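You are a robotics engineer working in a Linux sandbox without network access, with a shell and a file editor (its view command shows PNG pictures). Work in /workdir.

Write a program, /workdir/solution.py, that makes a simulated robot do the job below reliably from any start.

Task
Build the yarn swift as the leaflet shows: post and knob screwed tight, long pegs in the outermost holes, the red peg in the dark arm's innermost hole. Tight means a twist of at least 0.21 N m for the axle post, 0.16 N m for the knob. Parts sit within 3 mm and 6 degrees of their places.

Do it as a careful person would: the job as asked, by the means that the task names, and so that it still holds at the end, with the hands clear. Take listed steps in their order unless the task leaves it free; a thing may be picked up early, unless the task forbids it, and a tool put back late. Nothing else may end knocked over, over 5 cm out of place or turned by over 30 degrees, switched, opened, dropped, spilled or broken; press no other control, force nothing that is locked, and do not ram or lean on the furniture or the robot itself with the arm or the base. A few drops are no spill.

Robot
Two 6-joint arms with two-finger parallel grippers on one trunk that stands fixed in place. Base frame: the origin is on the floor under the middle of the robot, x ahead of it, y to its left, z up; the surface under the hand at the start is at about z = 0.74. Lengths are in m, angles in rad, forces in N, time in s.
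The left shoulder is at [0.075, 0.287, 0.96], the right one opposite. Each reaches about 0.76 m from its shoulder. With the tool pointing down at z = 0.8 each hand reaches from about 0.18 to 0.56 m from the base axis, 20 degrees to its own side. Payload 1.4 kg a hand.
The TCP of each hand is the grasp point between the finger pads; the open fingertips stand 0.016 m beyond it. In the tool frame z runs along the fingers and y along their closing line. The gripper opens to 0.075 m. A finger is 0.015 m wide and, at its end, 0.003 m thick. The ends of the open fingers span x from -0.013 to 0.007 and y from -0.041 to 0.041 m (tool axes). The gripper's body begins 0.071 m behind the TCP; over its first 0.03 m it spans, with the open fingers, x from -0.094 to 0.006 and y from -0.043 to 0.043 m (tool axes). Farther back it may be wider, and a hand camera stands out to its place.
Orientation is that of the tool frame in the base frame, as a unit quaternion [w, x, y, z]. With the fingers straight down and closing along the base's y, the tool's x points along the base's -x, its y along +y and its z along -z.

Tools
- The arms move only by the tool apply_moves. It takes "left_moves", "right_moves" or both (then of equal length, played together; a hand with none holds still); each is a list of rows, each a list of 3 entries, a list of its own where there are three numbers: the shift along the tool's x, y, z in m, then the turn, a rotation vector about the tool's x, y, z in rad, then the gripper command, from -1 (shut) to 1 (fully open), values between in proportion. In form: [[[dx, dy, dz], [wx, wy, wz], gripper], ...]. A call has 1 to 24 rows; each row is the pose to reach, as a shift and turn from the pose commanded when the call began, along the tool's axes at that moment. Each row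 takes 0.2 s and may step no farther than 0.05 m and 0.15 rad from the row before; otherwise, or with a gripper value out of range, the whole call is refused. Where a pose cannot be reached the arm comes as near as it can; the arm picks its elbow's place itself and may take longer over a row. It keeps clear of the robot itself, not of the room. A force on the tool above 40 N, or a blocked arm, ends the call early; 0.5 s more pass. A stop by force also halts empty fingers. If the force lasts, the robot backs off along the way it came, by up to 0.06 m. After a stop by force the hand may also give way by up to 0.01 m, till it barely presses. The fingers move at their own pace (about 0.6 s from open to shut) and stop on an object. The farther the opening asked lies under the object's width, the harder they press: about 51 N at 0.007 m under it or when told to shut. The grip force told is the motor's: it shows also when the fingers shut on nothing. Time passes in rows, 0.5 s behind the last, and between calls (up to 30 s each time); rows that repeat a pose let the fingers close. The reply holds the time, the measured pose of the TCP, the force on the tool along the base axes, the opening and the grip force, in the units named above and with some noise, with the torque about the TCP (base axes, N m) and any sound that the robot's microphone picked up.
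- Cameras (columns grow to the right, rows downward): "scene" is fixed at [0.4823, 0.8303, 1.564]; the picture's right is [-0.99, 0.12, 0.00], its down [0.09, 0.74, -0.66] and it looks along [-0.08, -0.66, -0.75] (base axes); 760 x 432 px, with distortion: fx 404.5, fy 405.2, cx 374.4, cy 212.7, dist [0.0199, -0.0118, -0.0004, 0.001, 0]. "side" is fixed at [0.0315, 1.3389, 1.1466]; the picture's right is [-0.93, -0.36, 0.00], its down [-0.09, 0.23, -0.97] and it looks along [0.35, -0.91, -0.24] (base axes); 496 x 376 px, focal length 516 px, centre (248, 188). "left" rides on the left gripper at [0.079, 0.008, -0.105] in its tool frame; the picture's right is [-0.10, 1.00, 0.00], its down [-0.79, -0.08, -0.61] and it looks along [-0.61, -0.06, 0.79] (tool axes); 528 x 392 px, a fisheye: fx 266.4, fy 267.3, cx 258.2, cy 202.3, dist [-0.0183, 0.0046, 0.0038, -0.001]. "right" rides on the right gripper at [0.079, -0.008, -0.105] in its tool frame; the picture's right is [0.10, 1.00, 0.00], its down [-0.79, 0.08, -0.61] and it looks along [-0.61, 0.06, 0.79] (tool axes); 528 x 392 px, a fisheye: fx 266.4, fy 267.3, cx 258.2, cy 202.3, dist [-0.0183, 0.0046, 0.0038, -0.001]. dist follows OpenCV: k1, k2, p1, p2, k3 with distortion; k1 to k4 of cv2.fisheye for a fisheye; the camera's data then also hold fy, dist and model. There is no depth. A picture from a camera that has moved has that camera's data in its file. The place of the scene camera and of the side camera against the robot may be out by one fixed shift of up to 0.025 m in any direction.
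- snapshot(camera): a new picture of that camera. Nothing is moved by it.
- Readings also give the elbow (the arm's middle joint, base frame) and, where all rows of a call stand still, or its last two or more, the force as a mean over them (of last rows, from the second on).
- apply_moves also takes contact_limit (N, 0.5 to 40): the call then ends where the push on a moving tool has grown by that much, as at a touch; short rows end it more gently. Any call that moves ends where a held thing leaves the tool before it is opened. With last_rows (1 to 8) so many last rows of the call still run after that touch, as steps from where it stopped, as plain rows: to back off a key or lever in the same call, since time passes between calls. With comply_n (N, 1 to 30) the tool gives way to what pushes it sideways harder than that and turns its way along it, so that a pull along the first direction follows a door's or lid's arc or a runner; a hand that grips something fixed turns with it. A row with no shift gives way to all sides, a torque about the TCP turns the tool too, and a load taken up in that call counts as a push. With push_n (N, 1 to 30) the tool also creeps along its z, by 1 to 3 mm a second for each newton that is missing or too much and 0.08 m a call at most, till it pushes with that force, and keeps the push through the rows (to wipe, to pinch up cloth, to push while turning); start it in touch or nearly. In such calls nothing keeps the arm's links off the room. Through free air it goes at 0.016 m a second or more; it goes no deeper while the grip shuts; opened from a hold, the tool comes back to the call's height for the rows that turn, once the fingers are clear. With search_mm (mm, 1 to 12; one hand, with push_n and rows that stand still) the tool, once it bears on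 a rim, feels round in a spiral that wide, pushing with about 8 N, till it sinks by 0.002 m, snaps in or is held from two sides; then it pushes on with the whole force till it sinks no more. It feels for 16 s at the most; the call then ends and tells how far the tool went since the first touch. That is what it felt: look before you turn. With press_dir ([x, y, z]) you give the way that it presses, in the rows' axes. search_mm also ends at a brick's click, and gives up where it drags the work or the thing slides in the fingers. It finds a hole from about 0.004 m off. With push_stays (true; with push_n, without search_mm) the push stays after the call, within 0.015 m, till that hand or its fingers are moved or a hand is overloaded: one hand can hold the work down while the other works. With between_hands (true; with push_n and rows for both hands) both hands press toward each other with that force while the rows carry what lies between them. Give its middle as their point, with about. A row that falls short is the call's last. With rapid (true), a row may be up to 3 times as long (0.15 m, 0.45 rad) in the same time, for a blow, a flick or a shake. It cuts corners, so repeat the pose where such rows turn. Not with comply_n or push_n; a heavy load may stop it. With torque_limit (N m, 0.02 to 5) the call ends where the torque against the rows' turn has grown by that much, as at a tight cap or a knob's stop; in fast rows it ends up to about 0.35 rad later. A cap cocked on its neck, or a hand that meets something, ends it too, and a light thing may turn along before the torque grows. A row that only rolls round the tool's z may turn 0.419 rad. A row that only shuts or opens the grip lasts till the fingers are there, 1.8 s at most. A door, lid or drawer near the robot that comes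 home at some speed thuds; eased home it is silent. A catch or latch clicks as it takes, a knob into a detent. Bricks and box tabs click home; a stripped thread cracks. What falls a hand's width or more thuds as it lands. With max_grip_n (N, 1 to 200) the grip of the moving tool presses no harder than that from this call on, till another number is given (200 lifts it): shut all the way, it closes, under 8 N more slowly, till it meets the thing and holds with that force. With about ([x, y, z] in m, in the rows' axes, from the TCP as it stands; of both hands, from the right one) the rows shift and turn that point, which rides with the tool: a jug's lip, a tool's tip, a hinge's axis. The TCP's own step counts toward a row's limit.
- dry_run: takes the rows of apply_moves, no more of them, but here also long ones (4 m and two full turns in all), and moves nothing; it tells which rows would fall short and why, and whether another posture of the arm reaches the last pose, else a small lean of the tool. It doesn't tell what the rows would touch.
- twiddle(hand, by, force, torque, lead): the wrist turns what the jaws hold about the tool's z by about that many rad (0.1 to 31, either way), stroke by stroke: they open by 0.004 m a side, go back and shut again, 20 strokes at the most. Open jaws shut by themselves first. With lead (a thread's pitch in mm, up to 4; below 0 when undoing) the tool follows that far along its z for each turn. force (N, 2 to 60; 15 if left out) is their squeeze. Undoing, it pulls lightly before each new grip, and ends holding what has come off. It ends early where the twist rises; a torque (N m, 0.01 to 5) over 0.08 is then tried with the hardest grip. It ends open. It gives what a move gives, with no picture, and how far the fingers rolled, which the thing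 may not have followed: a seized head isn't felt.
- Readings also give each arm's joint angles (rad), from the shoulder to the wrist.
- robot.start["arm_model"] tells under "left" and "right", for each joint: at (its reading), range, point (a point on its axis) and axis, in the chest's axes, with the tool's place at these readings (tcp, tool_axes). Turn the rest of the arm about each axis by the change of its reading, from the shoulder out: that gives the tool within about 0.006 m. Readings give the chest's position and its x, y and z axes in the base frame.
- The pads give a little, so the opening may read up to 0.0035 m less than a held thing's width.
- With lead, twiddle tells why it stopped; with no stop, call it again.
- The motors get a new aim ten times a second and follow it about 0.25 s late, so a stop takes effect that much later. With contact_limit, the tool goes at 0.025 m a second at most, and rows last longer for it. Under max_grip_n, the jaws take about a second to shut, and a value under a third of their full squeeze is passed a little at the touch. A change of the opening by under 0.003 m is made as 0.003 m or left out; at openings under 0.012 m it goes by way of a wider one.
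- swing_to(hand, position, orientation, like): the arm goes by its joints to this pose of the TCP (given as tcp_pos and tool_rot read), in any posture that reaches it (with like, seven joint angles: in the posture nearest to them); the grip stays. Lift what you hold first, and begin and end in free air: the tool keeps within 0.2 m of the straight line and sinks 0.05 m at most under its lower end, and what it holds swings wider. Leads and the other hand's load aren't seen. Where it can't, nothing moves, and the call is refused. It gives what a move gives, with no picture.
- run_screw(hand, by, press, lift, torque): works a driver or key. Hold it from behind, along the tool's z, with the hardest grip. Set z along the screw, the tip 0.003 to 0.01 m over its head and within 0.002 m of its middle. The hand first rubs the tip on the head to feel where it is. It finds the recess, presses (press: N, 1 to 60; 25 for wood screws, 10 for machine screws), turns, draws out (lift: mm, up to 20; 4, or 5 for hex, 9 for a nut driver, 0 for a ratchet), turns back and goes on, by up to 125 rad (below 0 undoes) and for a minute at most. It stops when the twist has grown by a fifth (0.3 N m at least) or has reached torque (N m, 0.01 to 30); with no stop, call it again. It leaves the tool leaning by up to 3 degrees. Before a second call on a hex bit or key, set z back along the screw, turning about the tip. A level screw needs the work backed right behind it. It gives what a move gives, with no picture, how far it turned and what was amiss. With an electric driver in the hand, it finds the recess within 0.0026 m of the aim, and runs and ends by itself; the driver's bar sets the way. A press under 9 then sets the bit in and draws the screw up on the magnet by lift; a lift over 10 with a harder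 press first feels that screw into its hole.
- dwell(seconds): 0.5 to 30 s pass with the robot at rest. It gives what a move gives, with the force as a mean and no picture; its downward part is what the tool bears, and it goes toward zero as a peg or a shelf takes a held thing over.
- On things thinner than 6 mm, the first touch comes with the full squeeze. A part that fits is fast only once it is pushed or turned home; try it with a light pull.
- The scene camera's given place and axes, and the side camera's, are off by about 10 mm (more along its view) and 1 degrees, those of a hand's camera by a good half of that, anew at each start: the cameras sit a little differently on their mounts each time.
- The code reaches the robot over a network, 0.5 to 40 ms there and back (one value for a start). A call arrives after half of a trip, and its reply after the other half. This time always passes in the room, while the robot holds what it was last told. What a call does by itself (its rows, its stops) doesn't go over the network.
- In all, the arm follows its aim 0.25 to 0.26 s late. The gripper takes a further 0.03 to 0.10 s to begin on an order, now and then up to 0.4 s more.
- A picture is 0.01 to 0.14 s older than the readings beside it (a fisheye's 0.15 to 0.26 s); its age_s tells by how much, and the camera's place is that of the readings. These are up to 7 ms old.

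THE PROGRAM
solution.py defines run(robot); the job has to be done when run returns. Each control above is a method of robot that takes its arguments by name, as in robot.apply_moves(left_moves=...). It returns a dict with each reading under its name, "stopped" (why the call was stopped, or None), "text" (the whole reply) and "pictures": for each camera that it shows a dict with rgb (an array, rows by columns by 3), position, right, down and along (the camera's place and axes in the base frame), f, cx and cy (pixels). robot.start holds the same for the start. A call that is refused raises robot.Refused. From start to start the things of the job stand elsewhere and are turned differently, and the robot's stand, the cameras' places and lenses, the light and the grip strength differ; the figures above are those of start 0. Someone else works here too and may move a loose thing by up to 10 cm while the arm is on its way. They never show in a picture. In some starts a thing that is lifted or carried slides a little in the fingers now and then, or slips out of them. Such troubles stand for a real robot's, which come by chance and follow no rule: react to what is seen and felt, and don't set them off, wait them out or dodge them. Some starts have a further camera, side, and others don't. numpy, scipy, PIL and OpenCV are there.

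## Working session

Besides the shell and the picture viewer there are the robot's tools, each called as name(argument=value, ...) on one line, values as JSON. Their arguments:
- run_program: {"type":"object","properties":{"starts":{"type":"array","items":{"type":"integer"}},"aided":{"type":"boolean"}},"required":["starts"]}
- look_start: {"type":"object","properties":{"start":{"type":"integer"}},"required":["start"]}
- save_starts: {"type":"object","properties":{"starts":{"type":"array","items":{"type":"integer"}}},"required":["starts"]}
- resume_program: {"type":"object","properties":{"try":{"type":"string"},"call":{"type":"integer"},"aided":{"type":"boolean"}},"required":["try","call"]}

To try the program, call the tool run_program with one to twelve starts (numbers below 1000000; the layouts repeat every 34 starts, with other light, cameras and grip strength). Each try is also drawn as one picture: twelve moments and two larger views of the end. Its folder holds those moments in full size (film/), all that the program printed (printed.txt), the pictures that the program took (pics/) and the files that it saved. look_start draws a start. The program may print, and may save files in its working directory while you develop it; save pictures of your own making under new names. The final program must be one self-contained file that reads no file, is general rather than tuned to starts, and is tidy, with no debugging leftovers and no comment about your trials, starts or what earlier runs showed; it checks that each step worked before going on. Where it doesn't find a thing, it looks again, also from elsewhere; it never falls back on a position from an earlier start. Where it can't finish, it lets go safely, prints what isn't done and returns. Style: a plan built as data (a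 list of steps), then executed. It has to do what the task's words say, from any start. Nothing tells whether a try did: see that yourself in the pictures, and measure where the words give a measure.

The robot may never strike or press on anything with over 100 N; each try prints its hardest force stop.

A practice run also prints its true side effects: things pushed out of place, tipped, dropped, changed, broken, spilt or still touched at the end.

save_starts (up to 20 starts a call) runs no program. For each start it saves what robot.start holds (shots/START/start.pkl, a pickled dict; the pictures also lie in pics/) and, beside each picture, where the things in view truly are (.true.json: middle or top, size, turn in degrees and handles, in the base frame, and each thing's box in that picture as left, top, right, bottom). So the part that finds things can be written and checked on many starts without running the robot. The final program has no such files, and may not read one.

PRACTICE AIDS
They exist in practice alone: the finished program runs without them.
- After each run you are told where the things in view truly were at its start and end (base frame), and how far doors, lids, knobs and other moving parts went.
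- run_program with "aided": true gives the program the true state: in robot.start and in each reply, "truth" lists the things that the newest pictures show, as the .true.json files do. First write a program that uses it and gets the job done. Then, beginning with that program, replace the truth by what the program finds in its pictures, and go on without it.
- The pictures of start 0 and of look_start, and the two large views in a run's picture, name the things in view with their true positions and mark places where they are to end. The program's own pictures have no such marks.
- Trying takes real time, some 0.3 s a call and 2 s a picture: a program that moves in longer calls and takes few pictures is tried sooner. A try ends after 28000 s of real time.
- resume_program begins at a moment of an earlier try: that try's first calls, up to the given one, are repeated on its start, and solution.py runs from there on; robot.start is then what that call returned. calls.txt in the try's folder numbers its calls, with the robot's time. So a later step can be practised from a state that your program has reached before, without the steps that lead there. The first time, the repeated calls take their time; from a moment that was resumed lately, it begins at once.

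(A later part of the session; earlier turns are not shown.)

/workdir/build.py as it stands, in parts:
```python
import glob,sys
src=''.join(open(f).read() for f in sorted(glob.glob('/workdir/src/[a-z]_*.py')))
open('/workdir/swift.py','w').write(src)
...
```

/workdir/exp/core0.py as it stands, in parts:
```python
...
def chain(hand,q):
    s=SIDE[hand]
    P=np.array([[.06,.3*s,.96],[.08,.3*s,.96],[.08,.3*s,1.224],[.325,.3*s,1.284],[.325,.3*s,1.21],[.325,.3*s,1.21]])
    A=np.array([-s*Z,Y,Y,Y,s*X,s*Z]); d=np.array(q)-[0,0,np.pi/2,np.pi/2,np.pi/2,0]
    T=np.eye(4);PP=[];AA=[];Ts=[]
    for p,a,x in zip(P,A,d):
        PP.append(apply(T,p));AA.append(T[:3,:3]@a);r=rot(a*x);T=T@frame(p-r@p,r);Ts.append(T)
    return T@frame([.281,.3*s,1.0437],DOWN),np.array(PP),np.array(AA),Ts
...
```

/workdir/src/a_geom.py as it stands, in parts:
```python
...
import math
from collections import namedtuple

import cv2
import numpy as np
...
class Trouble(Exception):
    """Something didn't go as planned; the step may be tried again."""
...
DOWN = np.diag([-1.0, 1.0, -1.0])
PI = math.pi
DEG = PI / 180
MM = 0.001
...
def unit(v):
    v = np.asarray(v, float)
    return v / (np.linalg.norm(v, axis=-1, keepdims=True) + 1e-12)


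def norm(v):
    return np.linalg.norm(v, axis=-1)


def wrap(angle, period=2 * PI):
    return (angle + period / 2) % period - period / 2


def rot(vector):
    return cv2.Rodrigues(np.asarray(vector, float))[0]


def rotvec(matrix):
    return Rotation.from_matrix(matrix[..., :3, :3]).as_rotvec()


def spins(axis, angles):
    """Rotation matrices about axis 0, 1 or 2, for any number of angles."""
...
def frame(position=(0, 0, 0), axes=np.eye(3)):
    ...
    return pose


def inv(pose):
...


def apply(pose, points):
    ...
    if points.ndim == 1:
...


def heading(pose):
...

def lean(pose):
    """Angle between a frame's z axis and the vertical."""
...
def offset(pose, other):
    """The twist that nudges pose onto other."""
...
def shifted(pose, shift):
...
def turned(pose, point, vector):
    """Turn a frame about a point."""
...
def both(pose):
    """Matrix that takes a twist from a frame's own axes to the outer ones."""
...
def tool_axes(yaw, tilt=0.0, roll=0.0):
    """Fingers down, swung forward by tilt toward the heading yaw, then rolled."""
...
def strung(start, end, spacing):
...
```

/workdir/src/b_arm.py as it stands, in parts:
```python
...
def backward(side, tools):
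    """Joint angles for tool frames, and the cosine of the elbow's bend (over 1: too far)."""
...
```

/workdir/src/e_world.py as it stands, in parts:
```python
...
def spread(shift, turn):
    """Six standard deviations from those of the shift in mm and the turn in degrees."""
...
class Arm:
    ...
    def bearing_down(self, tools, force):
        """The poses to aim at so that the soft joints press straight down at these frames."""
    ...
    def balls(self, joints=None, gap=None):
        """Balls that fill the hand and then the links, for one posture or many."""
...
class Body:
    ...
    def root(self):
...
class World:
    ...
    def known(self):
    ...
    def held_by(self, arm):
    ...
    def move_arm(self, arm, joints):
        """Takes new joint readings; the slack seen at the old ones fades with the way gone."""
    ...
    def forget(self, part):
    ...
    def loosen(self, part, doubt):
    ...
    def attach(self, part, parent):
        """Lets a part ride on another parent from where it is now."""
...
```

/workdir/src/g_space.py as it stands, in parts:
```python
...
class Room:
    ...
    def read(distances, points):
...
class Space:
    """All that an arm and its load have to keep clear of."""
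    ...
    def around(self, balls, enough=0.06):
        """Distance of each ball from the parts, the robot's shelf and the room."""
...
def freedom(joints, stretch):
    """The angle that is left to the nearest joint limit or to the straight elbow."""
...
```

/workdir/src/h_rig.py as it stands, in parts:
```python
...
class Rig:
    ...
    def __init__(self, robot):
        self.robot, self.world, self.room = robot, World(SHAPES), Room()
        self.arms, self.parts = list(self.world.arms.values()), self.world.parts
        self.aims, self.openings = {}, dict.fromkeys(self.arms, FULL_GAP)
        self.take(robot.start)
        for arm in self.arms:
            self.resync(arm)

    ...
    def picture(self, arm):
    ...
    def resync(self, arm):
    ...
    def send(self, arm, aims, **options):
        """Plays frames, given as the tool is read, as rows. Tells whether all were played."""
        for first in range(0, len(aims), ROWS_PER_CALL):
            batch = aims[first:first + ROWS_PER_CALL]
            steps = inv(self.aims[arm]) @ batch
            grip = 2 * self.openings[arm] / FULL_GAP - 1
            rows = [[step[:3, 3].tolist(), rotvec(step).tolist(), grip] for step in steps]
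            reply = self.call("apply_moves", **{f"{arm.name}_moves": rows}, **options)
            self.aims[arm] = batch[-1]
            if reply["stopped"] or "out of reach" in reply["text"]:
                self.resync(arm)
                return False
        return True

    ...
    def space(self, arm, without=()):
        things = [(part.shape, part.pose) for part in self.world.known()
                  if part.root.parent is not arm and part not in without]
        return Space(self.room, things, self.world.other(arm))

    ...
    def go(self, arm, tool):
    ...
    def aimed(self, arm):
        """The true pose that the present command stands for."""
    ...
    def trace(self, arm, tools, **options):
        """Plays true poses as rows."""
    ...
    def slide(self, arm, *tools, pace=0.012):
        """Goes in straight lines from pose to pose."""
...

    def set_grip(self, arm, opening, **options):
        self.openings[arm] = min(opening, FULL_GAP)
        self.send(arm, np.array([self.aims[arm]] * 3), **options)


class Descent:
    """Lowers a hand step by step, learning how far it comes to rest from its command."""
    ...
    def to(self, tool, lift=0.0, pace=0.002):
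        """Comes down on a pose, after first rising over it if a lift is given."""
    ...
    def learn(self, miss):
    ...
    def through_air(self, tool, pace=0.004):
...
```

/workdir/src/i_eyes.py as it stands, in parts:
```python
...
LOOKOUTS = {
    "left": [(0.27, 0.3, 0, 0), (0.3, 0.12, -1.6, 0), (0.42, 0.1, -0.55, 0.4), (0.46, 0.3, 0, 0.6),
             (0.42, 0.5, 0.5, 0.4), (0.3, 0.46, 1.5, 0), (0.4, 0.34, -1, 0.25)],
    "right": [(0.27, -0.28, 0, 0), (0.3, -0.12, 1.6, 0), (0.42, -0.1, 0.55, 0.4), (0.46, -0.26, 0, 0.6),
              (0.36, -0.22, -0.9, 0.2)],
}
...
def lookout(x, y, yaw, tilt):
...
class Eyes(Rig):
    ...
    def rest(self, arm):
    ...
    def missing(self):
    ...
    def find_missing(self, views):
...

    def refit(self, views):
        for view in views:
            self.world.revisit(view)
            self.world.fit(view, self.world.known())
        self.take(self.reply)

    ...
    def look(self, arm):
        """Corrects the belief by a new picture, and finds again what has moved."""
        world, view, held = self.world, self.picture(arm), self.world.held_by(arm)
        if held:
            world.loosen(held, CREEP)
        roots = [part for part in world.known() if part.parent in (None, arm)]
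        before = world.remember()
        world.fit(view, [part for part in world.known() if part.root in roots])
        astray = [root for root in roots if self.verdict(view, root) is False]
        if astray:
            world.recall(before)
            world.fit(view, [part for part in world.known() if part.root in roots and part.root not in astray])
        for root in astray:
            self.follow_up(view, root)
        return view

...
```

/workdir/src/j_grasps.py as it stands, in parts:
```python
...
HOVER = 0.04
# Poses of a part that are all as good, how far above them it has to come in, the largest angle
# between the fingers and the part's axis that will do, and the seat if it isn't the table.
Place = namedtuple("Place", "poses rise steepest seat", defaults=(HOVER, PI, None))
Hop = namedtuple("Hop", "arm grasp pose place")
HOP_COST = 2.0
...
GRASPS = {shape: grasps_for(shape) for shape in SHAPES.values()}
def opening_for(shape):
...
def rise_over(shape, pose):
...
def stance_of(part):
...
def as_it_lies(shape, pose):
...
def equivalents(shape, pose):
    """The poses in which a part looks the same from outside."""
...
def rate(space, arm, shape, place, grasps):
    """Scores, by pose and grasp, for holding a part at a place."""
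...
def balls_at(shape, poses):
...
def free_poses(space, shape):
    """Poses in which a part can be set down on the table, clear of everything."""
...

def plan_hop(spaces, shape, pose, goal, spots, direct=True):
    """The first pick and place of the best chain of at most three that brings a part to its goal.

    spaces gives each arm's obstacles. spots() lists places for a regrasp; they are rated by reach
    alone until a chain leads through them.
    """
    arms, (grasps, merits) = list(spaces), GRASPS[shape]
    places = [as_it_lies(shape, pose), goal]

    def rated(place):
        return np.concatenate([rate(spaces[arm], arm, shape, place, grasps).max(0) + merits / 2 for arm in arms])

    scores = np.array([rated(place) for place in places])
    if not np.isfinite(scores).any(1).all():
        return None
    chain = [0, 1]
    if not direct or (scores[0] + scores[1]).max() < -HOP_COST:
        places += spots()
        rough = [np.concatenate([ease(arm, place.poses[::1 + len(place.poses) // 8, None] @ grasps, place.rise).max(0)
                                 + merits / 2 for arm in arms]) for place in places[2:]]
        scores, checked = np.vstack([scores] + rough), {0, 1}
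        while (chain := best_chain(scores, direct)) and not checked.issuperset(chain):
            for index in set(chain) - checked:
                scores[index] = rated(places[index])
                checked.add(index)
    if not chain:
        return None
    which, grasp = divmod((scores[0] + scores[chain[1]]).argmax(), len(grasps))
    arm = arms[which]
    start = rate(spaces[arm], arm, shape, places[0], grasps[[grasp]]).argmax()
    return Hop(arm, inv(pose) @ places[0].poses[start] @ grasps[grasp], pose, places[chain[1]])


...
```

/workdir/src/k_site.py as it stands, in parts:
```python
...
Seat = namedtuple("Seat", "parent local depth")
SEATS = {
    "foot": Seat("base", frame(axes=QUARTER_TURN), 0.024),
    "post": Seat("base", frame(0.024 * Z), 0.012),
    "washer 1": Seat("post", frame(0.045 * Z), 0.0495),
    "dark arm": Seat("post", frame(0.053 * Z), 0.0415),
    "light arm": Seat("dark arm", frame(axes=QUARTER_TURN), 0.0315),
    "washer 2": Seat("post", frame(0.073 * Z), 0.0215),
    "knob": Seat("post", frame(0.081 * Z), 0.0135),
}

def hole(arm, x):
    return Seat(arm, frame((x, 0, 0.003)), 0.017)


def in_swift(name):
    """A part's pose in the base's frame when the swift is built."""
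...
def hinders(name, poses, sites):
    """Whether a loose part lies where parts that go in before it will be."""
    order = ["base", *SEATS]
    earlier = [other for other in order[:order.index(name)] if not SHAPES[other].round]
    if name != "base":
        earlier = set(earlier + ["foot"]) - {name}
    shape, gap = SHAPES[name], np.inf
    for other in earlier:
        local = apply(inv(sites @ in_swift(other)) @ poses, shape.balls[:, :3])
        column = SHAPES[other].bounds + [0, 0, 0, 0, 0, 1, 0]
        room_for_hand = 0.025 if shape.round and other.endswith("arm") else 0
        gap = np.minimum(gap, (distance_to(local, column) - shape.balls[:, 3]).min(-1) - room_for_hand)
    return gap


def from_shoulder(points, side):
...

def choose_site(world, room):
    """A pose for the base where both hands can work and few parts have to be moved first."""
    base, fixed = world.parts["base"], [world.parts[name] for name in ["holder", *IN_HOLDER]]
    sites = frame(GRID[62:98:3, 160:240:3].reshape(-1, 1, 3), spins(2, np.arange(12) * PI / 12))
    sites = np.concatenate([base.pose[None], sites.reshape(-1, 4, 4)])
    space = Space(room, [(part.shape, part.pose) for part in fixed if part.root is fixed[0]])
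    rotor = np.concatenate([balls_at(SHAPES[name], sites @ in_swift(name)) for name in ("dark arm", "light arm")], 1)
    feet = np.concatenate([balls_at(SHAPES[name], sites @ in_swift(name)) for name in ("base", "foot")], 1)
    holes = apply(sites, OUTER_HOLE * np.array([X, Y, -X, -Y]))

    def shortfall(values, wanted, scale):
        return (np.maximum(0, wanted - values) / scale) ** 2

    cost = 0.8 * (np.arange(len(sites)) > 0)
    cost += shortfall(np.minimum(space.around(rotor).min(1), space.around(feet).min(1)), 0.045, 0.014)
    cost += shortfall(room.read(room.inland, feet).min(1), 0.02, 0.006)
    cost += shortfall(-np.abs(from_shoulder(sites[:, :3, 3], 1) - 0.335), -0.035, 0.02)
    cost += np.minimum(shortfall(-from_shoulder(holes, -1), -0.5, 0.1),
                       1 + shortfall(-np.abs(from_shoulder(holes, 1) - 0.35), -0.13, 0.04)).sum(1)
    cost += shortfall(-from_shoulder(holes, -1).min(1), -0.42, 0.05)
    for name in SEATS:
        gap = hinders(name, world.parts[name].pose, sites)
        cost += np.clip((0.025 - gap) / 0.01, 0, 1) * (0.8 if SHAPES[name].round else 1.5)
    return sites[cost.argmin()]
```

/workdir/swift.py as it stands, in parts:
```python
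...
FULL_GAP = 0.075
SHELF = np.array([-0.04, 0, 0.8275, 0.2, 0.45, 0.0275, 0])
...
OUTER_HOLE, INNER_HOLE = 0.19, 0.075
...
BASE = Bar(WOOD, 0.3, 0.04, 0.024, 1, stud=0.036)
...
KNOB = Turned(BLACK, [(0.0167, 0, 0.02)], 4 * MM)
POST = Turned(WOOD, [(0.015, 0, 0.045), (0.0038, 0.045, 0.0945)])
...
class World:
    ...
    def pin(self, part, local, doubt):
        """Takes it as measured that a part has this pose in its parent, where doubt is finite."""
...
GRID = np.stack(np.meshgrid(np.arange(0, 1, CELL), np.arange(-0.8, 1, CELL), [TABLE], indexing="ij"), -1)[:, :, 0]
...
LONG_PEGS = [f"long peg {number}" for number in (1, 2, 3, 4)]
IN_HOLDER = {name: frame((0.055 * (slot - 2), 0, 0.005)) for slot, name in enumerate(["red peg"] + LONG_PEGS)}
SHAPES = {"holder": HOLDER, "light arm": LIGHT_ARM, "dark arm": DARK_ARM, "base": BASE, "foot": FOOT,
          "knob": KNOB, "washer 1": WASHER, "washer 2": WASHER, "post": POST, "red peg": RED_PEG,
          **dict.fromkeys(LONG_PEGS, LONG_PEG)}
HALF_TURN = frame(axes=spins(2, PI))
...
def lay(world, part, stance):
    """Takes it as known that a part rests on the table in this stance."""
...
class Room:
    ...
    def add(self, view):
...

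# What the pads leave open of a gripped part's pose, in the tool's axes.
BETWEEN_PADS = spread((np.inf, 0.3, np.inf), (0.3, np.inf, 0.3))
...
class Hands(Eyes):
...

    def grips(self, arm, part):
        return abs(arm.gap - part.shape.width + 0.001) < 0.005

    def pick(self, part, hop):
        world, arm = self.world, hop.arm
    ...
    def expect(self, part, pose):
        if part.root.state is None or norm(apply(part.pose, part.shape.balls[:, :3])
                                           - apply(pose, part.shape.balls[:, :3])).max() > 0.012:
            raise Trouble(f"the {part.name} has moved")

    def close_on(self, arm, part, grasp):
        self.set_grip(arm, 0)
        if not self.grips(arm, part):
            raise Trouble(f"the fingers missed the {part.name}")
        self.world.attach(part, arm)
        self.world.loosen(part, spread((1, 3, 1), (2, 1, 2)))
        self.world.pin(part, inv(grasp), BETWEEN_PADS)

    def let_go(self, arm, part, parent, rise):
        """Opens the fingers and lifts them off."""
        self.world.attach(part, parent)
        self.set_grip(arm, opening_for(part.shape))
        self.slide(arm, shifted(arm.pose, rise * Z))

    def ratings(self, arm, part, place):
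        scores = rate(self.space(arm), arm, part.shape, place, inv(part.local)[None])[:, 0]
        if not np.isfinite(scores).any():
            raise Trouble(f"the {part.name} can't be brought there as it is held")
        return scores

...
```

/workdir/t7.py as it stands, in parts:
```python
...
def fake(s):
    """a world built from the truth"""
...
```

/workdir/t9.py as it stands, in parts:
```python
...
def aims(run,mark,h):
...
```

```bash
cd /workdir; python3 - <<'E'
def sub(f,a,b,n=1):
    s=open('src/'+f).read(); assert a in s,(f,a); open('src/'+f,'w').write(s.replace(a,b,n))
sub('a_geom.py','from collections import namedtuple\n','from collections import namedtuple\nfrom contextlib import contextmanager, suppress\n')
sub('h_rig.py','self.aims, self.openings = {}, dict.fromkeys(self.arms, FULL_GAP)','self.aims, self.openings, self.shut = {}, dict.fromkeys(self.arms, FULL_GAP), set()')
sub('h_rig.py','grip = 2 * self.openings[arm] / FULL_GAP - 1','grip = -1 if arm in self.shut else 2 * self.openings[arm] / FULL_GAP - 1')
sub('h_rig.py','''    def set_grip(self, arm, opening, **options):
        self.openings[arm] = min(opening, FULL_GAP)
        self.send(arm, np.array([self.aims[arm]] * 3), **options)
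''','''    def shut_hand(self, arm):
        self.shut.add(arm)
        self.send(arm, np.array([self.aims[arm]] * 3))

    def open_hand(self, arm, opening=None):
        self.shut.discard(arm)
        self.openings[arm] = opening or self.openings[arm]
        self.send(arm, np.array([self.aims[arm]] * 3))

    def lift(self, arm, height, pace=0.012):
        self.slide(arm, shifted(arm.pose, height * Z), pace=pace)
''')
s=open('src/k_site.py').read()
s=s.replace('"knob": Seat("post", frame(0.081 * Z), 0.0135)','"knob": Seat("post", frame(0.082 * Z), 0.0125)')
s=s.replace('''def hole(arm, x):
    return Seat(arm, frame((x, 0, 0.003)), 0.017)


''','')
s=s.replace('''}

''','''}
OUTER_SEATS = [Seat(arm, frame((x, 0, 0.003)), 0.017)
               for arm in ("dark arm", "light arm") for x in (OUTER_HOLE, -OUTER_HOLE)]
INNER_SEATS = [Seat("dark arm", frame((INNER_HOLE, 0, 0.003)), 0.017)]
ROTOR_RADIUS = 0.211

''',1)
s=s[:s.index('def choose_site')]+'''def choose_site(world, room):
    """A pose for the base where the rotor can turn, both hands can work and little is in the way."""
    base, holder = world.parts["base"], world.parts["holder"]
    sites = frame(GRID[77:98:2, 164:250:3].reshape(-1, 1, 3), spins(2, np.arange(12) * PI / 12))
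    sites = np.concatenate([base.pose[None], sites.reshape(-1, 4, 4)])
    hubs, pegs = sites[:, :3, 3], apply(holder.pose, [slot[:3, 3] for slot in IN_HOLDER.values()])
    space = Space(room, [(part.shape, part.pose) for part in world.known() if part.root is holder])
    feet, rotor = (np.concatenate([balls_at(SHAPES[name], sites @ in_swift(name)) for name in names], 1)
                   for names in (("base", "foot"), ("dark arm", "light arm")))
    free_radius = np.minimum(hubs[:, 0] - SHELF[0] - SHELF[3], norm(hubs[:, None, :2] - pegs[:, :2]).min(1) - 0.008)

    def excess(values, limit, scale):
        return (np.maximum(0, values - limit) / scale) ** 2

    cost = 0.8 * (np.arange(len(sites)) > 0)
    cost += excess(ROTOR_RADIUS + 0.024, free_radius, 0.005)
    cost += excess(0.045, np.minimum(space.around(rotor).min(1), space.around(feet).min(1)), 0.014)
    cost += excess(0.02, room.read(room.inland, feet).min(1), 0.006)
    cost += excess(from_shoulder(hubs, 1), 0.37, 0.02) + excess(from_shoulder(hubs, -1), 0.58, 0.04)
    for name in SEATS:
        gap = hinders(name, world.parts[name].pose, sites)
        cost += np.clip((0.025 - gap) / 0.01, 0, 1) * (0.8 if SHAPES[name].round else 1.5)
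    return sites[cost.argmin()]
'''
s=s.replace('''    order = ["base", *SEATS]
''','''    order = ["base", *SEATS, name]
''')
open('src/k_site.py','w').write(s)
s=open('src/j_grasps.py').read()
s=s.replace('''# Poses of a part that are all as good, how far above them it has to come in, the largest angle
# between the fingers and the part's axis that will do, and the seat if it isn't the table.
Place = namedtuple("Place", "poses rise steepest seat", defaults=(HOVER, PI, None))
Hop = namedtuple("Hop", "arm grasp pose place")''','''# Poses of a part that are all as good, how far above them it has to come in, and the largest
# angle between the fingers and the part's axis that will do.
Place = namedtuple("Place", "poses rise steepest", defaults=(HOVER, PI))
Hop = namedtuple("Hop", "arm grasp source target")''')
s=s.replace('''def plan_hop(spaces, shape, pose, goal, spots, direct=True):
    """The first pick and place of the best chain of at most three that brings a part to its goal.

    spaces gives each arm's obstacles. spots() lists places for a regrasp; they are rated by reach
    alone until a chain leads through them.
    """
    arms, (grasps, merits) = list(spaces), GRASPS[shape]
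    places = [as_it_lies(shape, pose), goal]

    def rated(place):
        return np.concatenate([rate(spaces[arm], arm, shape, place, grasps).max(0) + merits / 2 for arm in arms])

''','''def rate_all(space, arms, shape, place):
    """Scores for all grasps of the first arm and then of the second."""
    grasps, merits = GRASPS[shape]
    return np.concatenate([rate(space, arm, shape, place, grasps).max(0) + merits / 2 for arm in arms])


def plan_hop(space, arms, part, source, goal, spots, direct=True):
    """The first pick and place of the best chain of at most three that brings a part to its goal.

    spots() lists places for a regrasp; they are rated by reach alone until a chain leads
    through them.
    """
    shape, places = part.shape, [source, goal]
    grasps, merits = GRASPS[shape]

    def rated(place):
        return rate_all(space, arms, shape, place)

''')
s=s.replace('''    start = rate(spaces[arm], arm, shape, places[0], grasps[[grasp]]).argmax()
    return Hop(arm, inv(pose) @ places[0].poses[start] @ grasps[grasp], pose, places[chain[1]])''','''    start = source.poses[rate(space, arm, shape, source, grasps[[grasp]]).argmax()]
    return Hop(arm, inv(part.pose) @ start @ grasps[grasp], source, places[chain[1]])''')
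open('src/j_grasps.py','w').write(s)
E
cat > src/l_hands.py <<'E'


# ---------------------------------------------------------------- picking and placing

# What the pads leave open of a gripped part's pose, in the tool's axes.
BETWEEN_PADS = spread((np.inf, 0.3, np.inf), (0.3, np.inf, 0.3))
JOSTLED = spread((1, 1, 0), (0, 0, 0.7))


class Hands(Eyes):
    """Takes parts up and sets them down."""

    def grips(self, arm, part):
        return abs(arm.gap - part.shape.width + 0.001) < 0.005

    def reach_for(self, arm, part, grasp, rise):
        """Brings the open fingers down around a part, looking on the way."""
        spots, descent = part.shape.balls[:, :3], Descent(self, arm)
        planned = apply(part.pose, spots)

        def tool(height):
            if part.root.state is None or norm(apply(part.pose, spots) - planned).max() > 0.012:
                raise Trouble(f"the {part.name} has moved")
            return shifted(part.pose @ grasp, height * Z)

        self.rest(self.world.other(arm))
        self.openings[arm] = opening_for(part.shape)
        self.go(arm, tool(rise))
        self.look(arm)
        descent.through_air(tool(0.02))
        self.look(arm)
        descent.through_air(tool(0.005))
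        descent.to(tool(0), pace=0.001)

    def close_on(self, arm, part):
        self.shut_hand(arm)
        if not self.grips(arm, part):
            raise Trouble(f"the fingers missed the {part.name}")

    def pick(self, part, hop):
        world, arm = self.world, hop.arm
        self.reach_for(arm, part, hop.grasp, hop.source.rise)
        self.close_on(arm, part)
        world.attach(part, arm)
        world.loosen(part, spread((1, 3, 1), (2, 1, 2)))
        world.pin(part, inv(hop.grasp), BETWEEN_PADS)
        self.slide(arm, shifted(self.aimed(arm), hop.source.rise * Z), pace=0.006)
        self.look(arm)

    def let_go(self, arm, part, parent, rise):
        """Opens the fingers and lifts them off."""
        self.world.attach(part, parent)
        self.open_hand(arm)
        self.lift(arm, rise)

    def ratings(self, arm, part, place):
        """Scores for the poses of a place, with the part held as it is."""
        return rate(self.space(arm), arm, part.shape, place, inv(part.local)[None])[:, 0]

    def best_pose(self, arm, part, place):
        scores = self.ratings(arm, part, place)
        if not np.isfinite(scores).any():
            raise Trouble(f"the {part.name} can't be brought there as it is held")
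        return place.poses[scores.argmax()]

    def put_down(self, arm, part, place):
        pose, descent = self.best_pose(arm, part, place), Descent(self, arm)
        self.go(arm, shifted(pose, place.rise * Z) @ inv(part.local))
        self.look(arm)
        descent.through_air(shifted(pose, 0.012 * Z) @ inv(part.local))
        descent.to(shifted(pose, -0.004 * Z) @ inv(part.local))
        self.let_go(arm, part, None, rise_over(part.shape, pose))
        self.world.loosen(part, spread(2, 3))
        lay(self.world, part, stance_of(part))
        self.look(arm)

    def recover(self):
        """After a trouble: opens the hands that carry nothing and raises both."""
        for arm in self.arms:
            part = self.world.held_by(arm)
            if part and not self.grips(arm, part):
                self.world.forget(part)
            with suppress(Trouble):
                self.resync(arm)
                if not self.world.held_by(arm):
                    self.open_hand(arm)
                if arm.pose[2, 3] < 0.97:
                    self.lift(arm, 0.065, pace=0.006)
                    self.look(arm)
E
cat > src/m_fitting.py <<'E'


# ---------------------------------------------------------------- fitting parts into their seats

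SEARCH = [np.zeros(3)] * 2 + [radius * MM * spins(2, 2.4 * k)[:, 0]
                              for k, radius in enumerate(np.linspace(0.7, 2.2, 10))]
# Height of the TCP over a screw's underside while it is turned.
SCREW_GRIP = {POST: 0.034, KNOB: 0.022}
# The angle by which the rotor tips between its washers when one arm is pressed down.
ROTOR_PLAY = 3.3 * DEG
ROTOR_BUMPED = spread(0, (0.2, 0.2, 3))


def place_at(parts, part, seat):
    pose = parts[seat.parent].pose @ seat.local
    return Place(equivalents(part.shape, pose), seat.depth + 0.02, 10 * DEG if part.shape in SCREW_GRIP else PI)


class Fitting(Descent):
    """Brings a held part down into a seat; where it catches, it is lifted and tried a little aside."""

    def __init__(self, rig, arm, part, seat, pose):
        super().__init__(rig, arm)
        self.part, self.seat, self.parent = part, seat, rig.parts[seat.parent]
        self.local, self.tipped = inv(self.parent.pose) @ pose, frame()
        self.aside, self.tries = np.zeros(3), iter(SEARCH)

    def home(self):
        if self.parent.root.state is None:
            raise Trouble(f"the {self.parent.name} has moved")
        return self.parent.pose @ self.tipped @ self.local

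    def tool(self, height):
        return shifted(self.home(), self.aside + height * Z) @ inv(self.part.local)

    def height(self):
        return (self.part.pose - self.home())[2, 3]

    def approach(self):
        self.rig.go(self.arm, self.tool(self.seat.depth + 0.025))
        self.rig.look(self.arm)
        self.through_air(self.tool(self.seat.depth + 0.014))
        self.through_air(self.tool(self.seat.depth + 0.005))
        self.rig.look(self.arm)

    def look_again(self):
        self.aside = next(self.tries, None)
        if self.aside is None:
            raise Trouble(f"the {self.part.name} doesn't go in")
        self.rig.world.loosen(self.parent.root, JOSTLED / 3)
        self.rig.look(self.arm)

    def lower(self, enough=1.2 * MM):
        """For a loose fit."""
        self.approach()
        lift = 0.017
        while (before := self.height()) > enough:
            miss = self.to(self.tool(max(before - 0.011, -0.005)), lift, 0.0015)
            self.rig.note("lower", offset(self.home(), self.part.pose), self.aside)
            lift = 0
            if self.height() > max(enough, before - 0.003):
                self.learn(miss * [1, 1, 0, 0, 0, 0])
                self.look_again()
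                lift = 0.019
        self.rig.world.loosen(self.parent.root, JOSTLED)

    def press(self, forces):
        """Presses for as long as the part sinks, and harder while it isn't home."""
        for force in forces:
            before = np.inf
            while self.height() < before - 0.7 * MM:
                before = self.height()
                self.rig.slide(self.arm, self.arm.bearing_down(self.tool(before), force), pace=0.003)
                self.rig.note("press", force, offset(self.home(), self.part.pose), self.rig.reading(self.arm, "contact_force"))
            if self.height() < 2.5 * MM:
                return

    def plug(self):
        """For a peg's tight fit in the rotor, which first tips as far as it can."""
        self.approach()
        outward, depth = unit(self.local[:3, 3] * [1, 1, 0]), self.seat.depth
        force = 11
        while True:
            self.to(self.tool(depth - 0.002), 0.008, 0.0015)
            self.tipped = frame(axes=rot(ROTOR_PLAY * np.cross(Z, outward)))
            self.to(self.tool(depth - 0.006))
            self.press([force])
            if self.height() < depth - 0.006:
                break
            self.tipped, force = frame(), min(force + 1, 16)
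            self.to(self.tool(depth + 0.008))
            self.rig.world.loosen(self.rig.parts["dark arm"], ROTOR_BUMPED)
            self.look_again()
            self.through_air(self.tool(depth + 0.004))
        if self.height() > 2.5 * MM:
            self.press([14, 17, 20])
        self.tipped, self.aside = frame(), np.zeros(3)
        self.rig.slide(self.arm, self.tool(0.002), pace=0.003)
        self.rig.world.loosen(self.rig.parts["dark arm"], ROTOR_BUMPED)
        self.rig.world.loosen(self.parent.root, JOSTLED)


class Fitter(Hands):
    """Screws, turns the rotor and checks seats."""

    def confirm(self, arm, part, seat):
        """Checks by a picture that a part which was let go sits in its seat."""
        turn = heading(inv(seat.local) @ part.local)
        local = seat.local @ frame(axes=spins(2, turn if part.shape.round else turn - wrap(turn, PI)))
        self.world.loosen(part, spread(2, 2))
        view = self.look(arm)
        miss = offset(local, part.local)
        self.note("seat", part.name, miss, self.verdict(view, part))
        if norm(miss[:3]) > 3 * MM or norm(miss[3:]) > 4 * DEG or self.verdict(view, part) is False:
            raise Trouble(f"the {part.name} isn't in its seat")
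        self.world.pin(part, local, spread(0.2, 0.2))
        if part.shape.round:
            part.state = seat.local

    def turning_range(self, arm, shape, place, grasp):
        """The pose from which a screw can be turned farthest clockwise, and that angle."""
        space = self.space(arm, [part for part in self.parts.values() if part.shape is shape])
        scores = rate(space, arm, shape, place, grasp[None])[:, 0]
        good = scores > scores.max() - 0.6
        runs = [np.argmin(np.r_[good[start::-1], good[:start:-1]]) for start in range(len(good))]
        if max(runs) < 4:
            raise Trouble("there is no room to turn the hand")
        return place.poses[np.argmax(runs)], (max(runs) - 1) * 2 * PI / len(good)

    def stroke(self, arm, part, seat, span, wanted):
        """Turns a gripped screw clockwise by span, bearing down on it. Tells whether it got tight."""
        axis = apply(self.parts[seat.parent].pose, seat.local[:3, 3])
        yaw, height = heading(arm.pose), arm.pose[2, 3] - axis[2]

        def tool(angle, force):
            return arm.bearing_down(frame(axis + height * Z, tool_axes(yaw + PI - angle)), force)

        self.slide(arm, tool(0, 12), pace=0.004)
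        free = self.trace(arm, tool(np.r_[np.arange(0.1, span, 0.1), span], 12), torque_limit=0.12)
        angle, twists = span / 2 + wrap(yaw - heading(arm.pose) - span / 2), [0, 0]
        self.note("stroke", angle, self.reading(arm, "moment"), self.reading(arm, "contact_force"), offset(tool(angle, 0), arm.pose), height)
        while not free and angle < span and np.mean(twists[-2:]) < wanted:
            angle += 0.03
            self.slide(arm, tool(angle, 24), pace=0.005)
            twists.append(self.reading(arm, "moment")[2])
        if not free:
            self.note("twists", np.round(twists, 2).tolist(), self.reading(arm, "contact_force"), offset(tool(angle, 0), arm.pose))
        self.slide(arm, frame(axis + (height + 0.002) * Z, tool_axes(heading(arm.pose) + PI)), pace=0.005)
        return np.mean(twists[-2:]) >= wanted

    def screw_down(self, arm, part, seat, wanted):
        """Turns a screw that stands on its thread until it takes the twist wanted."""
        world, grasp = self.world, frame(SCREW_GRIP[part.shape] * Z, DOWN)
        start, span = self.turning_range(arm, part.shape, place_at(self.parts, part, seat), grasp)
        yaw = heading(start)
        if arm not in self.shut:
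            self.reach_for(arm, part, inv(part.pose) @ frame(part.pose[:3, 3], start[:3, :3]) @ grasp, HOVER)
            self.close_on(arm, part)
        for _ in range(25):
            left = span + wrap(heading(arm.pose) + PI - yaw + span / 2) - span / 2
            tight = self.stroke(arm, part, seat, left, wanted)
            self.open_hand(arm)
            world.loosen(part.root, JOSTLED)
            world.loosen(part, spread((0, 0, 1), 0))
            if tight:
                return
            back = span / 2 + wrap(yaw - PI - heading(arm.pose) - span / 2)
            self.trace(arm, frame(part.pose[:3, 3], spins(2, yaw - np.r_[np.arange(back, 0, -0.12), 0, 0])) @ grasp)
            self.look(arm)
            self.slide(arm, frame(part.pose[:3, 3], spins(2, yaw)) @ grasp)
            self.close_on(arm, part)
        raise Trouble(f"the {part.name} doesn't get tight")

    def rotor_angle(self):
        return heading(inv(self.parts["base"].pose) @ self.parts["dark arm"].pose)

    def spin_belief(self, angle):
        rotor = self.parts["dark arm"]
        rotor.state = frame(axes=spins(2, angle)) @ rotor.state

    @contextmanager
    def rotor_turned(self, angle):
        """For planning: the belief with the rotor turned on by an angle."""
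        self.spin_belief(angle)
        yield
        self.spin_belief(-angle)

    def plan_sweep(self, angle):
        """The best hand, bar and grasp with which to lead the rotor through an angle."""
        options = []
        for bar in (self.parts["dark arm"], self.parts["light arm"]):
            grasps, merits = GRASPS[bar.shape]
            radii = np.abs(grasps[:, 0, 3])
            grasps, merits = grasps[radii > 0.05], (merits + 25 * radii)[radii > 0.05]
            for arm in self.arms:
                scores = 0
                for share in np.linspace(0, 1, 6):
                    with self.rotor_turned(share * angle):
                        space = Space(self.room, self.space(arm).things)
                        scores = np.minimum(scores, rate(space, arm, bar.shape, as_it_lies(bar.shape, bar.pose), grasps))
                way, index = np.unravel_index((scores + merits).argmax(), scores.shape)
                options.append((scores[way, index] + merits[index], arm, bar, (frame(), HALF_TURN)[way] @ grasps[index]))
        return max(options, key=lambda option: option[0])

    def sweep(self, angle):
        """Leads the rotor round with the fingers astride one of its arms."""
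        for angle in (angle, angle / 2):
            score, arm, bar, grasp = self.plan_sweep(angle)
            if np.isfinite(score):
                break
        else:
            raise Trouble("no hand can turn the rotor")
        self.note("sweep", angle / DEG, arm.name, bar.name, grasp[:3, 3], score)
        self.reach_for(arm, bar, grasp, HOVER)
        self.open_hand(arm, bar.shape.width + 0.004)
        hub, start = bar.pose[:3, 3], arm.pose
        angles = np.r_[strung([0], [angle + math.copysign(0.04, angle)], 0.05)[1:, 0], angle + math.copysign(0.04, angle)]
        aim = self.aimed(arm)
        self.trace(arm, [turned(aim, hub, step * Z) for step in angles])
        self.spin_belief(heading(arm.pose @ inv(start)))
        self.open_hand(arm, opening_for(bar.shape))
        self.lift(arm, HOVER)
        self.world.loosen(self.parts["dark arm"], ROTOR_BUMPED)
        self.world.loosen(bar.root, JOSTLED)
        self.look(arm)

    def turn_rotor(self, target, tolerance):
        """Turns the rotor until the dark arm stands at an angle to the base."""
        for _ in range(7):
            angle = wrap(target - self.rotor_angle())
            self.note("rotor", angle / DEG)
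            if abs(angle) < tolerance:
                return
            self.sweep(angle / math.ceil(abs(angle) / (0.6 * PI)))
        raise Trouble("the rotor doesn't stay where it is turned")

    def note(self, *what):
        pass
E
rm src/m_builder.py
cat > src/n_builder.py <<'E'


# ---------------------------------------------------------------- the steps

class Builder(Fitter):
    """The kinds of step. Each goes on from whatever state the belief tells and checks its result."""

    def __init__(self, robot):
        super().__init__(robot)
        self.site, self.holes = None, {}

    def spots(self, space, part):
        """Places on the table where a part is in nobody's way."""
        poses = free_poses(space, part.shape)
        return [as_it_lies(part.shape, pose) for pose in poses[hinders(part.name, poses, self.site) > 0.025]]

    def space_for(self, part):
        return Space(self.room, self.space(None, [part]).things)

    def plan(self, part, goal, direct=True):
        space, source = self.space_for(part), as_it_lies(part.shape, part.pose)
        if part.name in SEATS and part.parent:
            source = source._replace(rise=SEATS[part.name].depth + 0.02)
        return plan_hop(space, self.arms, part, source, goal, lambda: self.spots(space, part), direct)

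    def set_aside(self, arm, part):
        """Puts a held part down at a free place near by."""
        places = self.spots(self.space_for(part), part)
        places.sort(key=lambda place: norm(place.poses[0, :3, 3] - part.pose[:3, 3]))
        for place in places:
            if self.ratings(arm, part, place).max() > -1:
                return self.put_down(arm, part, place)
        raise Trouble(f"there is no place for the {part.name}")

    def empty_hands(self):
        for arm in self.arms:
            if part := self.world.held_by(arm):
                self.set_aside(arm, part)

    def goal_for(self, part):
        if part.name == "base":
            return as_it_lies(BASE, self.site)
        return place_at(self.parts, part, SEATS[part.name])._replace(
            poses=equivalents(part.shape, self.site @ in_swift(part.name)))

    def bring(self, part, goal):
        """Gets a part into a hand that can take it to its goal, and tells which hand."""
        for _ in range(6):
            if part.parent in self.arms:
                if np.isfinite(self.ratings(part.parent, part, goal)).any():
                    return part.parent
                self.set_aside(part.parent, part)
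            hop = self.plan(part, goal)
            if hop is None:
                raise Trouble(f"no hand can take the {part.name} there")
            self.note("hop", part.name, hop.arm.name, hop.grasp[:3, 3], lean(hop.grasp), hop.target.poses[0][:3, 3])
            self.pick(part, hop)
            if hop.target is not goal:
                self.put_down(hop.arm, part, hop.target)
        raise Trouble(f"the {part.name} doesn't stay in the hand as needed")

    def prepare(self, part):
        """Finds what is missing and takes loose parts off the site."""
        self.locate()
        for needed in (part, self.parts["base"]):
            if needed.root.state is None:
                raise Trouble(f"the {needed.name} isn't to be seen")
        if part.name != "base":
            self.site = self.parts["base"].pose
        for other in self.world.known():
            loose = other.parent is None and other.name in SEATS and other is not part
            if (loose or other is part is self.parts["foot"] and not other.parent) and hinders(other.name, other.pose, self.site) < 0.012:
                self.empty_hands()
                hop = self.plan(other, self.goal_for(other), direct=False)
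                if hop:
                    self.note("aside", other.name, hop.arm.name, hop.target.poses[0][:3, 3])
                    self.pick(other, hop)
                    self.put_down(hop.arm, other, hop.target)

    def look_around(self):
        self.survey()
        self.locate()
        if self.missing():
            raise Trouble("not found: " + ", ".join(part.name for part in self.missing()))
        self.site = choose_site(self.world, self.room)

    def set_out(self, name):
        base = self.parts[name]
        self.prepare(base)

        def off_site():
            miss = offset(self.site, base.pose)
            return base.parent or norm(miss[:2]) > 0.008 or abs(wrap(heading(base.pose) - heading(self.site), PI)) > 5 * DEG

        if off_site():
            goal = self.goal_for(base)
            self.put_down(self.bring(base, goal), base, goal)
        if base.state is None or off_site():
            raise Trouble("the base isn't at its site")

    def fitting(self, part, seat):
        arm = self.bring(part, place_at(self.parts, part, seat))
        return Fitting(self, arm, part, seat, self.best_pose(arm, part, place_at(self.parts, part, seat)))

    def fit(self, name):
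        part, seat = self.parts[name], SEATS[name]
        self.prepare(part)
        fitting = self.fitting(part, seat)
        fitting.lower()
        self.let_go(fitting.arm, part, fitting.parent, seat.depth + 0.02)
        if self.parts["dark arm"].parent and name != "dark arm":
            self.world.loosen(self.parts["dark arm"], ROTOR_BUMPED / 3)
        self.confirm(fitting.arm, part, seat)

    def screw(self, name, twist):
        part, seat = self.parts[name], SEATS[name]
        self.prepare(part)
        arm = self.world.arms["left"]
        if part.parent is not self.parts[seat.parent]:
            arm = self.bring(part, place_at(self.parts, part, seat))
            start, _ = self.turning_range(arm, part.shape, place_at(self.parts, part, seat), inv(part.local))
            fitting = Fitting(self, arm, part, seat, start)
            fitting.lower(seat.depth - 0.004)
            self.world.attach(part, fitting.parent)
        self.screw_down(arm, part, seat, twist)
        self.lift(arm, 0.05)
        self.confirm(arm, part, seat)

    def choose_hole(self, part, seats):
        """A free hole and the quarter of the rotor's turn at which the peg goes in best."""
        options = []
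        for target in np.arange(4) * PI / 2:
            angle = wrap(target - self.rotor_angle())
            with self.rotor_turned(angle):
                space = self.space_for(part)
                source = rate_all(space, self.arms, part.shape, as_it_lies(part.shape, part.pose))
                for seat in seats:
                    if not any(seat is taken for taken in self.holes.values()):
                        goal = rate_all(space, self.arms, part.shape, place_at(self.parts, part, seat))
                        score = max((source + goal).max(), goal.max() - 3 * HOP_COST) - 0.3 * abs(angle)
                        options.append((score, target, seat))
        self.note("holes", sorted(round(option[0], 1) for option in options)[-4:])
        return max(options, key=lambda option: option[0])[1:]

    def plug(self, name, seats):
        part = self.parts[name]
        self.prepare(part)
        if part.root is self.parts["base"]:
            self.press_again(part, self.holes[name])
            return
        self.holes.pop(name, None)
        target, seat = self.choose_hole(part, seats)
        if abs(wrap(target - self.rotor_angle())) > 10 * DEG:
            self.empty_hands()
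            self.turn_rotor(target, 10 * DEG)
        self.holes[name] = seat
        fitting = self.fitting(part, seat)
        fitting.plug()
        self.let_go(fitting.arm, part, fitting.parent, 0.05)
        self.confirm(fitting.arm, part, seat)

    def square_rotor(self):
        self.turn_rotor(self.rotor_angle() - wrap(self.rotor_angle(), PI), 3 * DEG)

    def withdraw(self):
        self.empty_hands()
        for arm in self.arms:
            self.rest(arm)
E
cat > src/z_plan.py <<'E'


# ---------------------------------------------------------------- the job

Step = namedtuple("Step", "text action arguments")
# The twists lie well above those asked for, since the joints' friction is read with them.
PLAN = [
    Step("find the parts", "look_around", ()),
    Step("set out the base", "set_out", ("base",)),
    Step("cross the foot over the base", "fit", ("foot",)),
    Step("screw the axle post tight", "screw", ("post", 0.36)),
    Step("put the first washer on", "fit", ("washer 1",)),
    Step("put the dark arm on", "fit", ("dark arm",)),
    Step("cross the light arm over it", "fit", ("light arm",)),
    Step("put the second washer on", "fit", ("washer 2",)),
    Step("screw the knob tight", "screw", ("knob", 0.31)),
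    *[Step(f"press {name} into an outermost hole", "plug", (name, OUTER_SEATS)) for name in LONG_PEGS],
    Step("press the red peg into the dark arm's innermost hole", "plug", ("red peg", INNER_SEATS)),
    Step("turn the arms in line with the base", "square_rotor", ()),
    Step("take the hands clear", "withdraw", ()),
]
ATTEMPTS = 6


def carry_out(builder, step):
    for _ in range(ATTEMPTS):
        try:
            getattr(builder, step.action)(*step.arguments)
            return True
        except Trouble as trouble:
            print(f"{step.text}: {trouble}")
            builder.recover()
    return False


def run(robot):
    builder = Builder(robot)
    for number, step in enumerate(PLAN):
        if not carry_out(builder, step):
            carry_out(builder, PLAN[-1])
            print("Not done:", "; ".join(step.text for step in PLAN[number:-1]))
            return
    print("The swift is built.")
E
python3 - <<'E'
def sub(f,a,b,n=1):
    s=open('/workdir/src/'+f).read(); assert a in s,(f,a); open('/workdir/src/'+f,'w').write(s.replace(a,b,n))
sub('h_rig.py','''                  if part.root.parent is not arm and part not in without]
        return Space(self.room, things, self.world.other(arm))''','''                  if part.root.parent is None and part not in without]
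        return Space(self.room, things, arm and self.world.other(arm))''')
sub('i_eyes.py','''    def refit(self, views):''','''    def locate(self):
        """Goes from lookout to lookout for as long as a part is missing."""
        views = []
        for arm in self.arms:
            for pose in LOOKOUTS[arm.name]:
                if self.missing() and not self.world.held_by(arm):
                    self.rest(self.world.other(arm))
                    self.go(arm, lookout(*pose))
                    views.append(self.look(arm))
                    self.find_missing(views)

    def refit(self, views):''')
sub('i_eyes.py','''        world, view, held = self.world, self.picture(arm), self.world.held_by(arm)
        if held:
''','''        world, view, held = self.world, self.picture(arm), self.world.held_by(arm)
        if held:
            if not self.grips(arm, held):
                raise Trouble(f"the {held.name} has slipped out")
''')
sub('l_hands.py','''    def grips(self, arm, part):
        return abs(arm.gap - part.shape.width + 0.001) < 0.005

''','')
sub('h_rig.py','''    def lift(self''','''    def grips(self, arm, part):
        return abs(arm.gap - part.shape.width + 0.001) < 0.005

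    def lift(self''')
E
cat > fake.py <<'E'
"""kinematic dry run of the whole plan on a layout's truth"""
from t7 import *
import traceback
class Fake(Builder):
    def __init__(s,start,verbose=False):
        s.world,s.room=fake(start); s.arms,s.parts=list(s.world.arms.values()),s.world.parts
        s.aims,s.openings,s.shut={},dict.fromkeys(s.arms,FULL_GAP),set(); s.site,s.holes=None,{}; s.v=verbose; s.log=[]; s.reply={}; s.worst=1
        for a in s.arms: s.resync(a)
    def survey(s): pass
    def note(s,*w):
        if w[0] in('hop','aside','sweep','holes','drag'): s.log.append(w)
        if s.v and w[0] not in('lower','press','seat'): print(*w)
    def reading(s,a,n): return np.zeros(3)
    def look(s,a): return None
    def verdict(s,v,p): return True
    def confirm(s,a,p,seat):
        t=heading(inv(seat.local)@p.local); p.state=seat.local@frame(axes=spins(2,0 if p.shape.round else t-wrap(t,PI)))
    def grips(s,a,p): return True
    def stroke(s,a,p,seat,span,w): s.log.append(('span',round(span,1))); return True
    def send(s,a,aims,**o):
        j,st=backward(a.side,aims); steps=inv(np.r_[[s.aims[a]],aims[:-1]])@aims
        assert norm(steps[:,:3,3]).max()<.05 and norm(rotvec(steps)).max()<.15,'step'
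        if freedom(j,st).min()<-.02: s.log.append(('LIMIT',freedom(j,st).min().round(2),traceback.extract_stack()[-3].name,traceback.extract_stack()[-4].name))
        s.world.move_arm(a,j[-1]); s.aims[a]=aims[-1]; p=s.world.held_by(a); a.gap=(p.shape.width if p else .03) if a in s.shut else s.openings[a]; return True
def press(s,forces): s.rig.slide(s.arm,s.tool(0))
Fitting.press=press
def one(st,verbose=False):
    t=time.time(); j=Fake(st,verbose); ok='ok'
    for step in PLAN:
        try: getattr(j,step.action)(*step.arguments)
        except Trouble as e:
            ok=f'FAIL {step.text}: {e}'
            if verbose: traceback.print_exc()
            break
    c=lambda k:sum(w[0]==k for w in j.log)
    print(st,f'{time.time()-t:.0f}s site',j.site[:2,3].round(2),round(heading(j.site)/DEG),'hops',c('hop'),'aside',c('aside'),'drag',c('drag'),'sweeps',c('sweep'),'span',[w[1] for w in j.log if w[0]=='span'],'holes',[float(w[1][-1]) for w in j.log if w[0]=='holes'],[w for w in j.log if w[0]=='LIMIT'][:2],ok,flush=True)
    return j
if __name__=='__main__':
    if len(sys.argv)==2: one(int(sys.argv[1]),True)
    else:
        from multiprocessing import Pool
        def f(s): one(s)
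        Pool(2).map(f,[int(a) for a in sys.argv[1:]] or range(34),1)
E
export OMP_NUM_THREADS=1 OPENBLAS_NUM_THREADS=1; python3 build.py; time python3 fake.py 0
```

```text
aside knob left [0.28 0.52 0.74]
hop base left [ 0.004 -0.     0.019] 3.1415926325163688 [0.395 0.155 0.74 ]
hop foot left [-0.056  0.     0.019] 3.1415926325163688 [0.395 0.155 0.74 ]
hop post right [-0.005  0.     0.03 ] 2.0943951023931957 [ 0.366 -0.136  0.755]
hop post left [-0.004  0.     0.031] 2.356194490192345 [ 0.28 -0.08  0.74]
hop post left [0.    0.    0.033] 3.141592653589793 [0.395 0.155 0.764]
hop washer 1 right [0.004 0.002 0.019] 2.6179938779914944 [0.395 0.155 0.809]
hop dark arm left [-0.003 -0.     0.02 ] 2.879793265790644 [0.395 0.155 0.817]
hop light arm left [-0.038 -0.     0.02 ] 2.879793265790644 [0.395 0.155 0.817]
hop washer 2 left [-0.001  0.001  0.018] 2.879793265790644 [0.395 0.155 0.837]
hop knob left [-0.003 -0.     0.018] 3.141592653589793 [0.395 0.155 0.846]
holes [np.float64(-0.5), np.float64(-0.5), np.float64(-0.2), np.float64(-0.0)]
hop long peg 1 right [ 0.001 -0.     0.087] 2.879793265790643 [0.231 0.06  0.82 ]
holes [np.float64(-0.6), np.float64(-0.5), np.float64(-0.5), np.float64(-0.2)]
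hop long peg 2 right [-0.001 -0.001  0.087] 2.617993877991494 [ 0.49  -0.009  0.82 ]
holes [np.float64(-0.8), np.float64(-0.7), np.float64(-0.6), np.float64(-0.6)]
rotor 90.00020968443215
sweep 90.00020968443215 left dark arm [-0.113  0.     0.019] 1.5414939629875986
rotor -2.2924511177150837
hop long peg 3 right [-0.001 -0.001  0.087] 2.617993877991494 [0.234 0.053 0.82 ]
holes [np.float64(-1.6), np.float64(-1.2), np.float64(-0.8), np.float64(-0.7)]
hop long peg 4 right [-0.002 -0.002  0.085] 2.0943951023931957 [0.294 0.315 0.82 ]
hop long peg 4 right [-0.003 -0.     0.085] 2.0943951023931953 [0.294 0.315 0.82 ]
hop long peg 4 right [-0.003 -0.     0.085] 2.0943951023931953 [0.294 0.315 0.82 ]
hop long peg 4 right [-0.003  0.     0.085] 2.094395102393195 [0.294 0.315 0.82 ]
hop long peg 4 right [-0.003  0.     0.085] 2.094395102393195 [0.294 0.315 0.82 ]
hop long peg 4 right [-0.003 -0.     0.085] 2.094395102393195 [0.294 0.315 0.82 ]
0 19s site [0.4  0.16] 120 hops 19 aside 1 drag 0 sweeps 1 span [np.float64(3.9), np.float64(3.9)] holes [-0.0, -0.2, -0.6, -0.7] [] FAIL press long peg 4 into an outermost hole: the long peg 4 doesn't stay in the hand as neededTraceback (most recent call last):
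  File "/workdir/fake.py", line 30, in one
    try: getattr(j,step.action)(*step.arguments)
         ~~~~~~~~~~~~~~~~~~~~~~^^^^^^^^^^^^^^^^^
  File "/workdir/swift.py", line 2112, in plug
    fitting = self.fitting(part, seat)
  File "/workdir/swift.py", line 2057, in fitting
    arm = self.bring(part, place_at(self.parts, part, seat))
  File "/workdir/swift.py", line 2015, in bring
    raise Trouble(f"the {part.name} doesn't stay in the hand as needed")
swift.Trouble: the long peg 4 doesn't stay in the hand as needed

real	0m19.855s
user	0m19.569s
sys	0m0.181s
```

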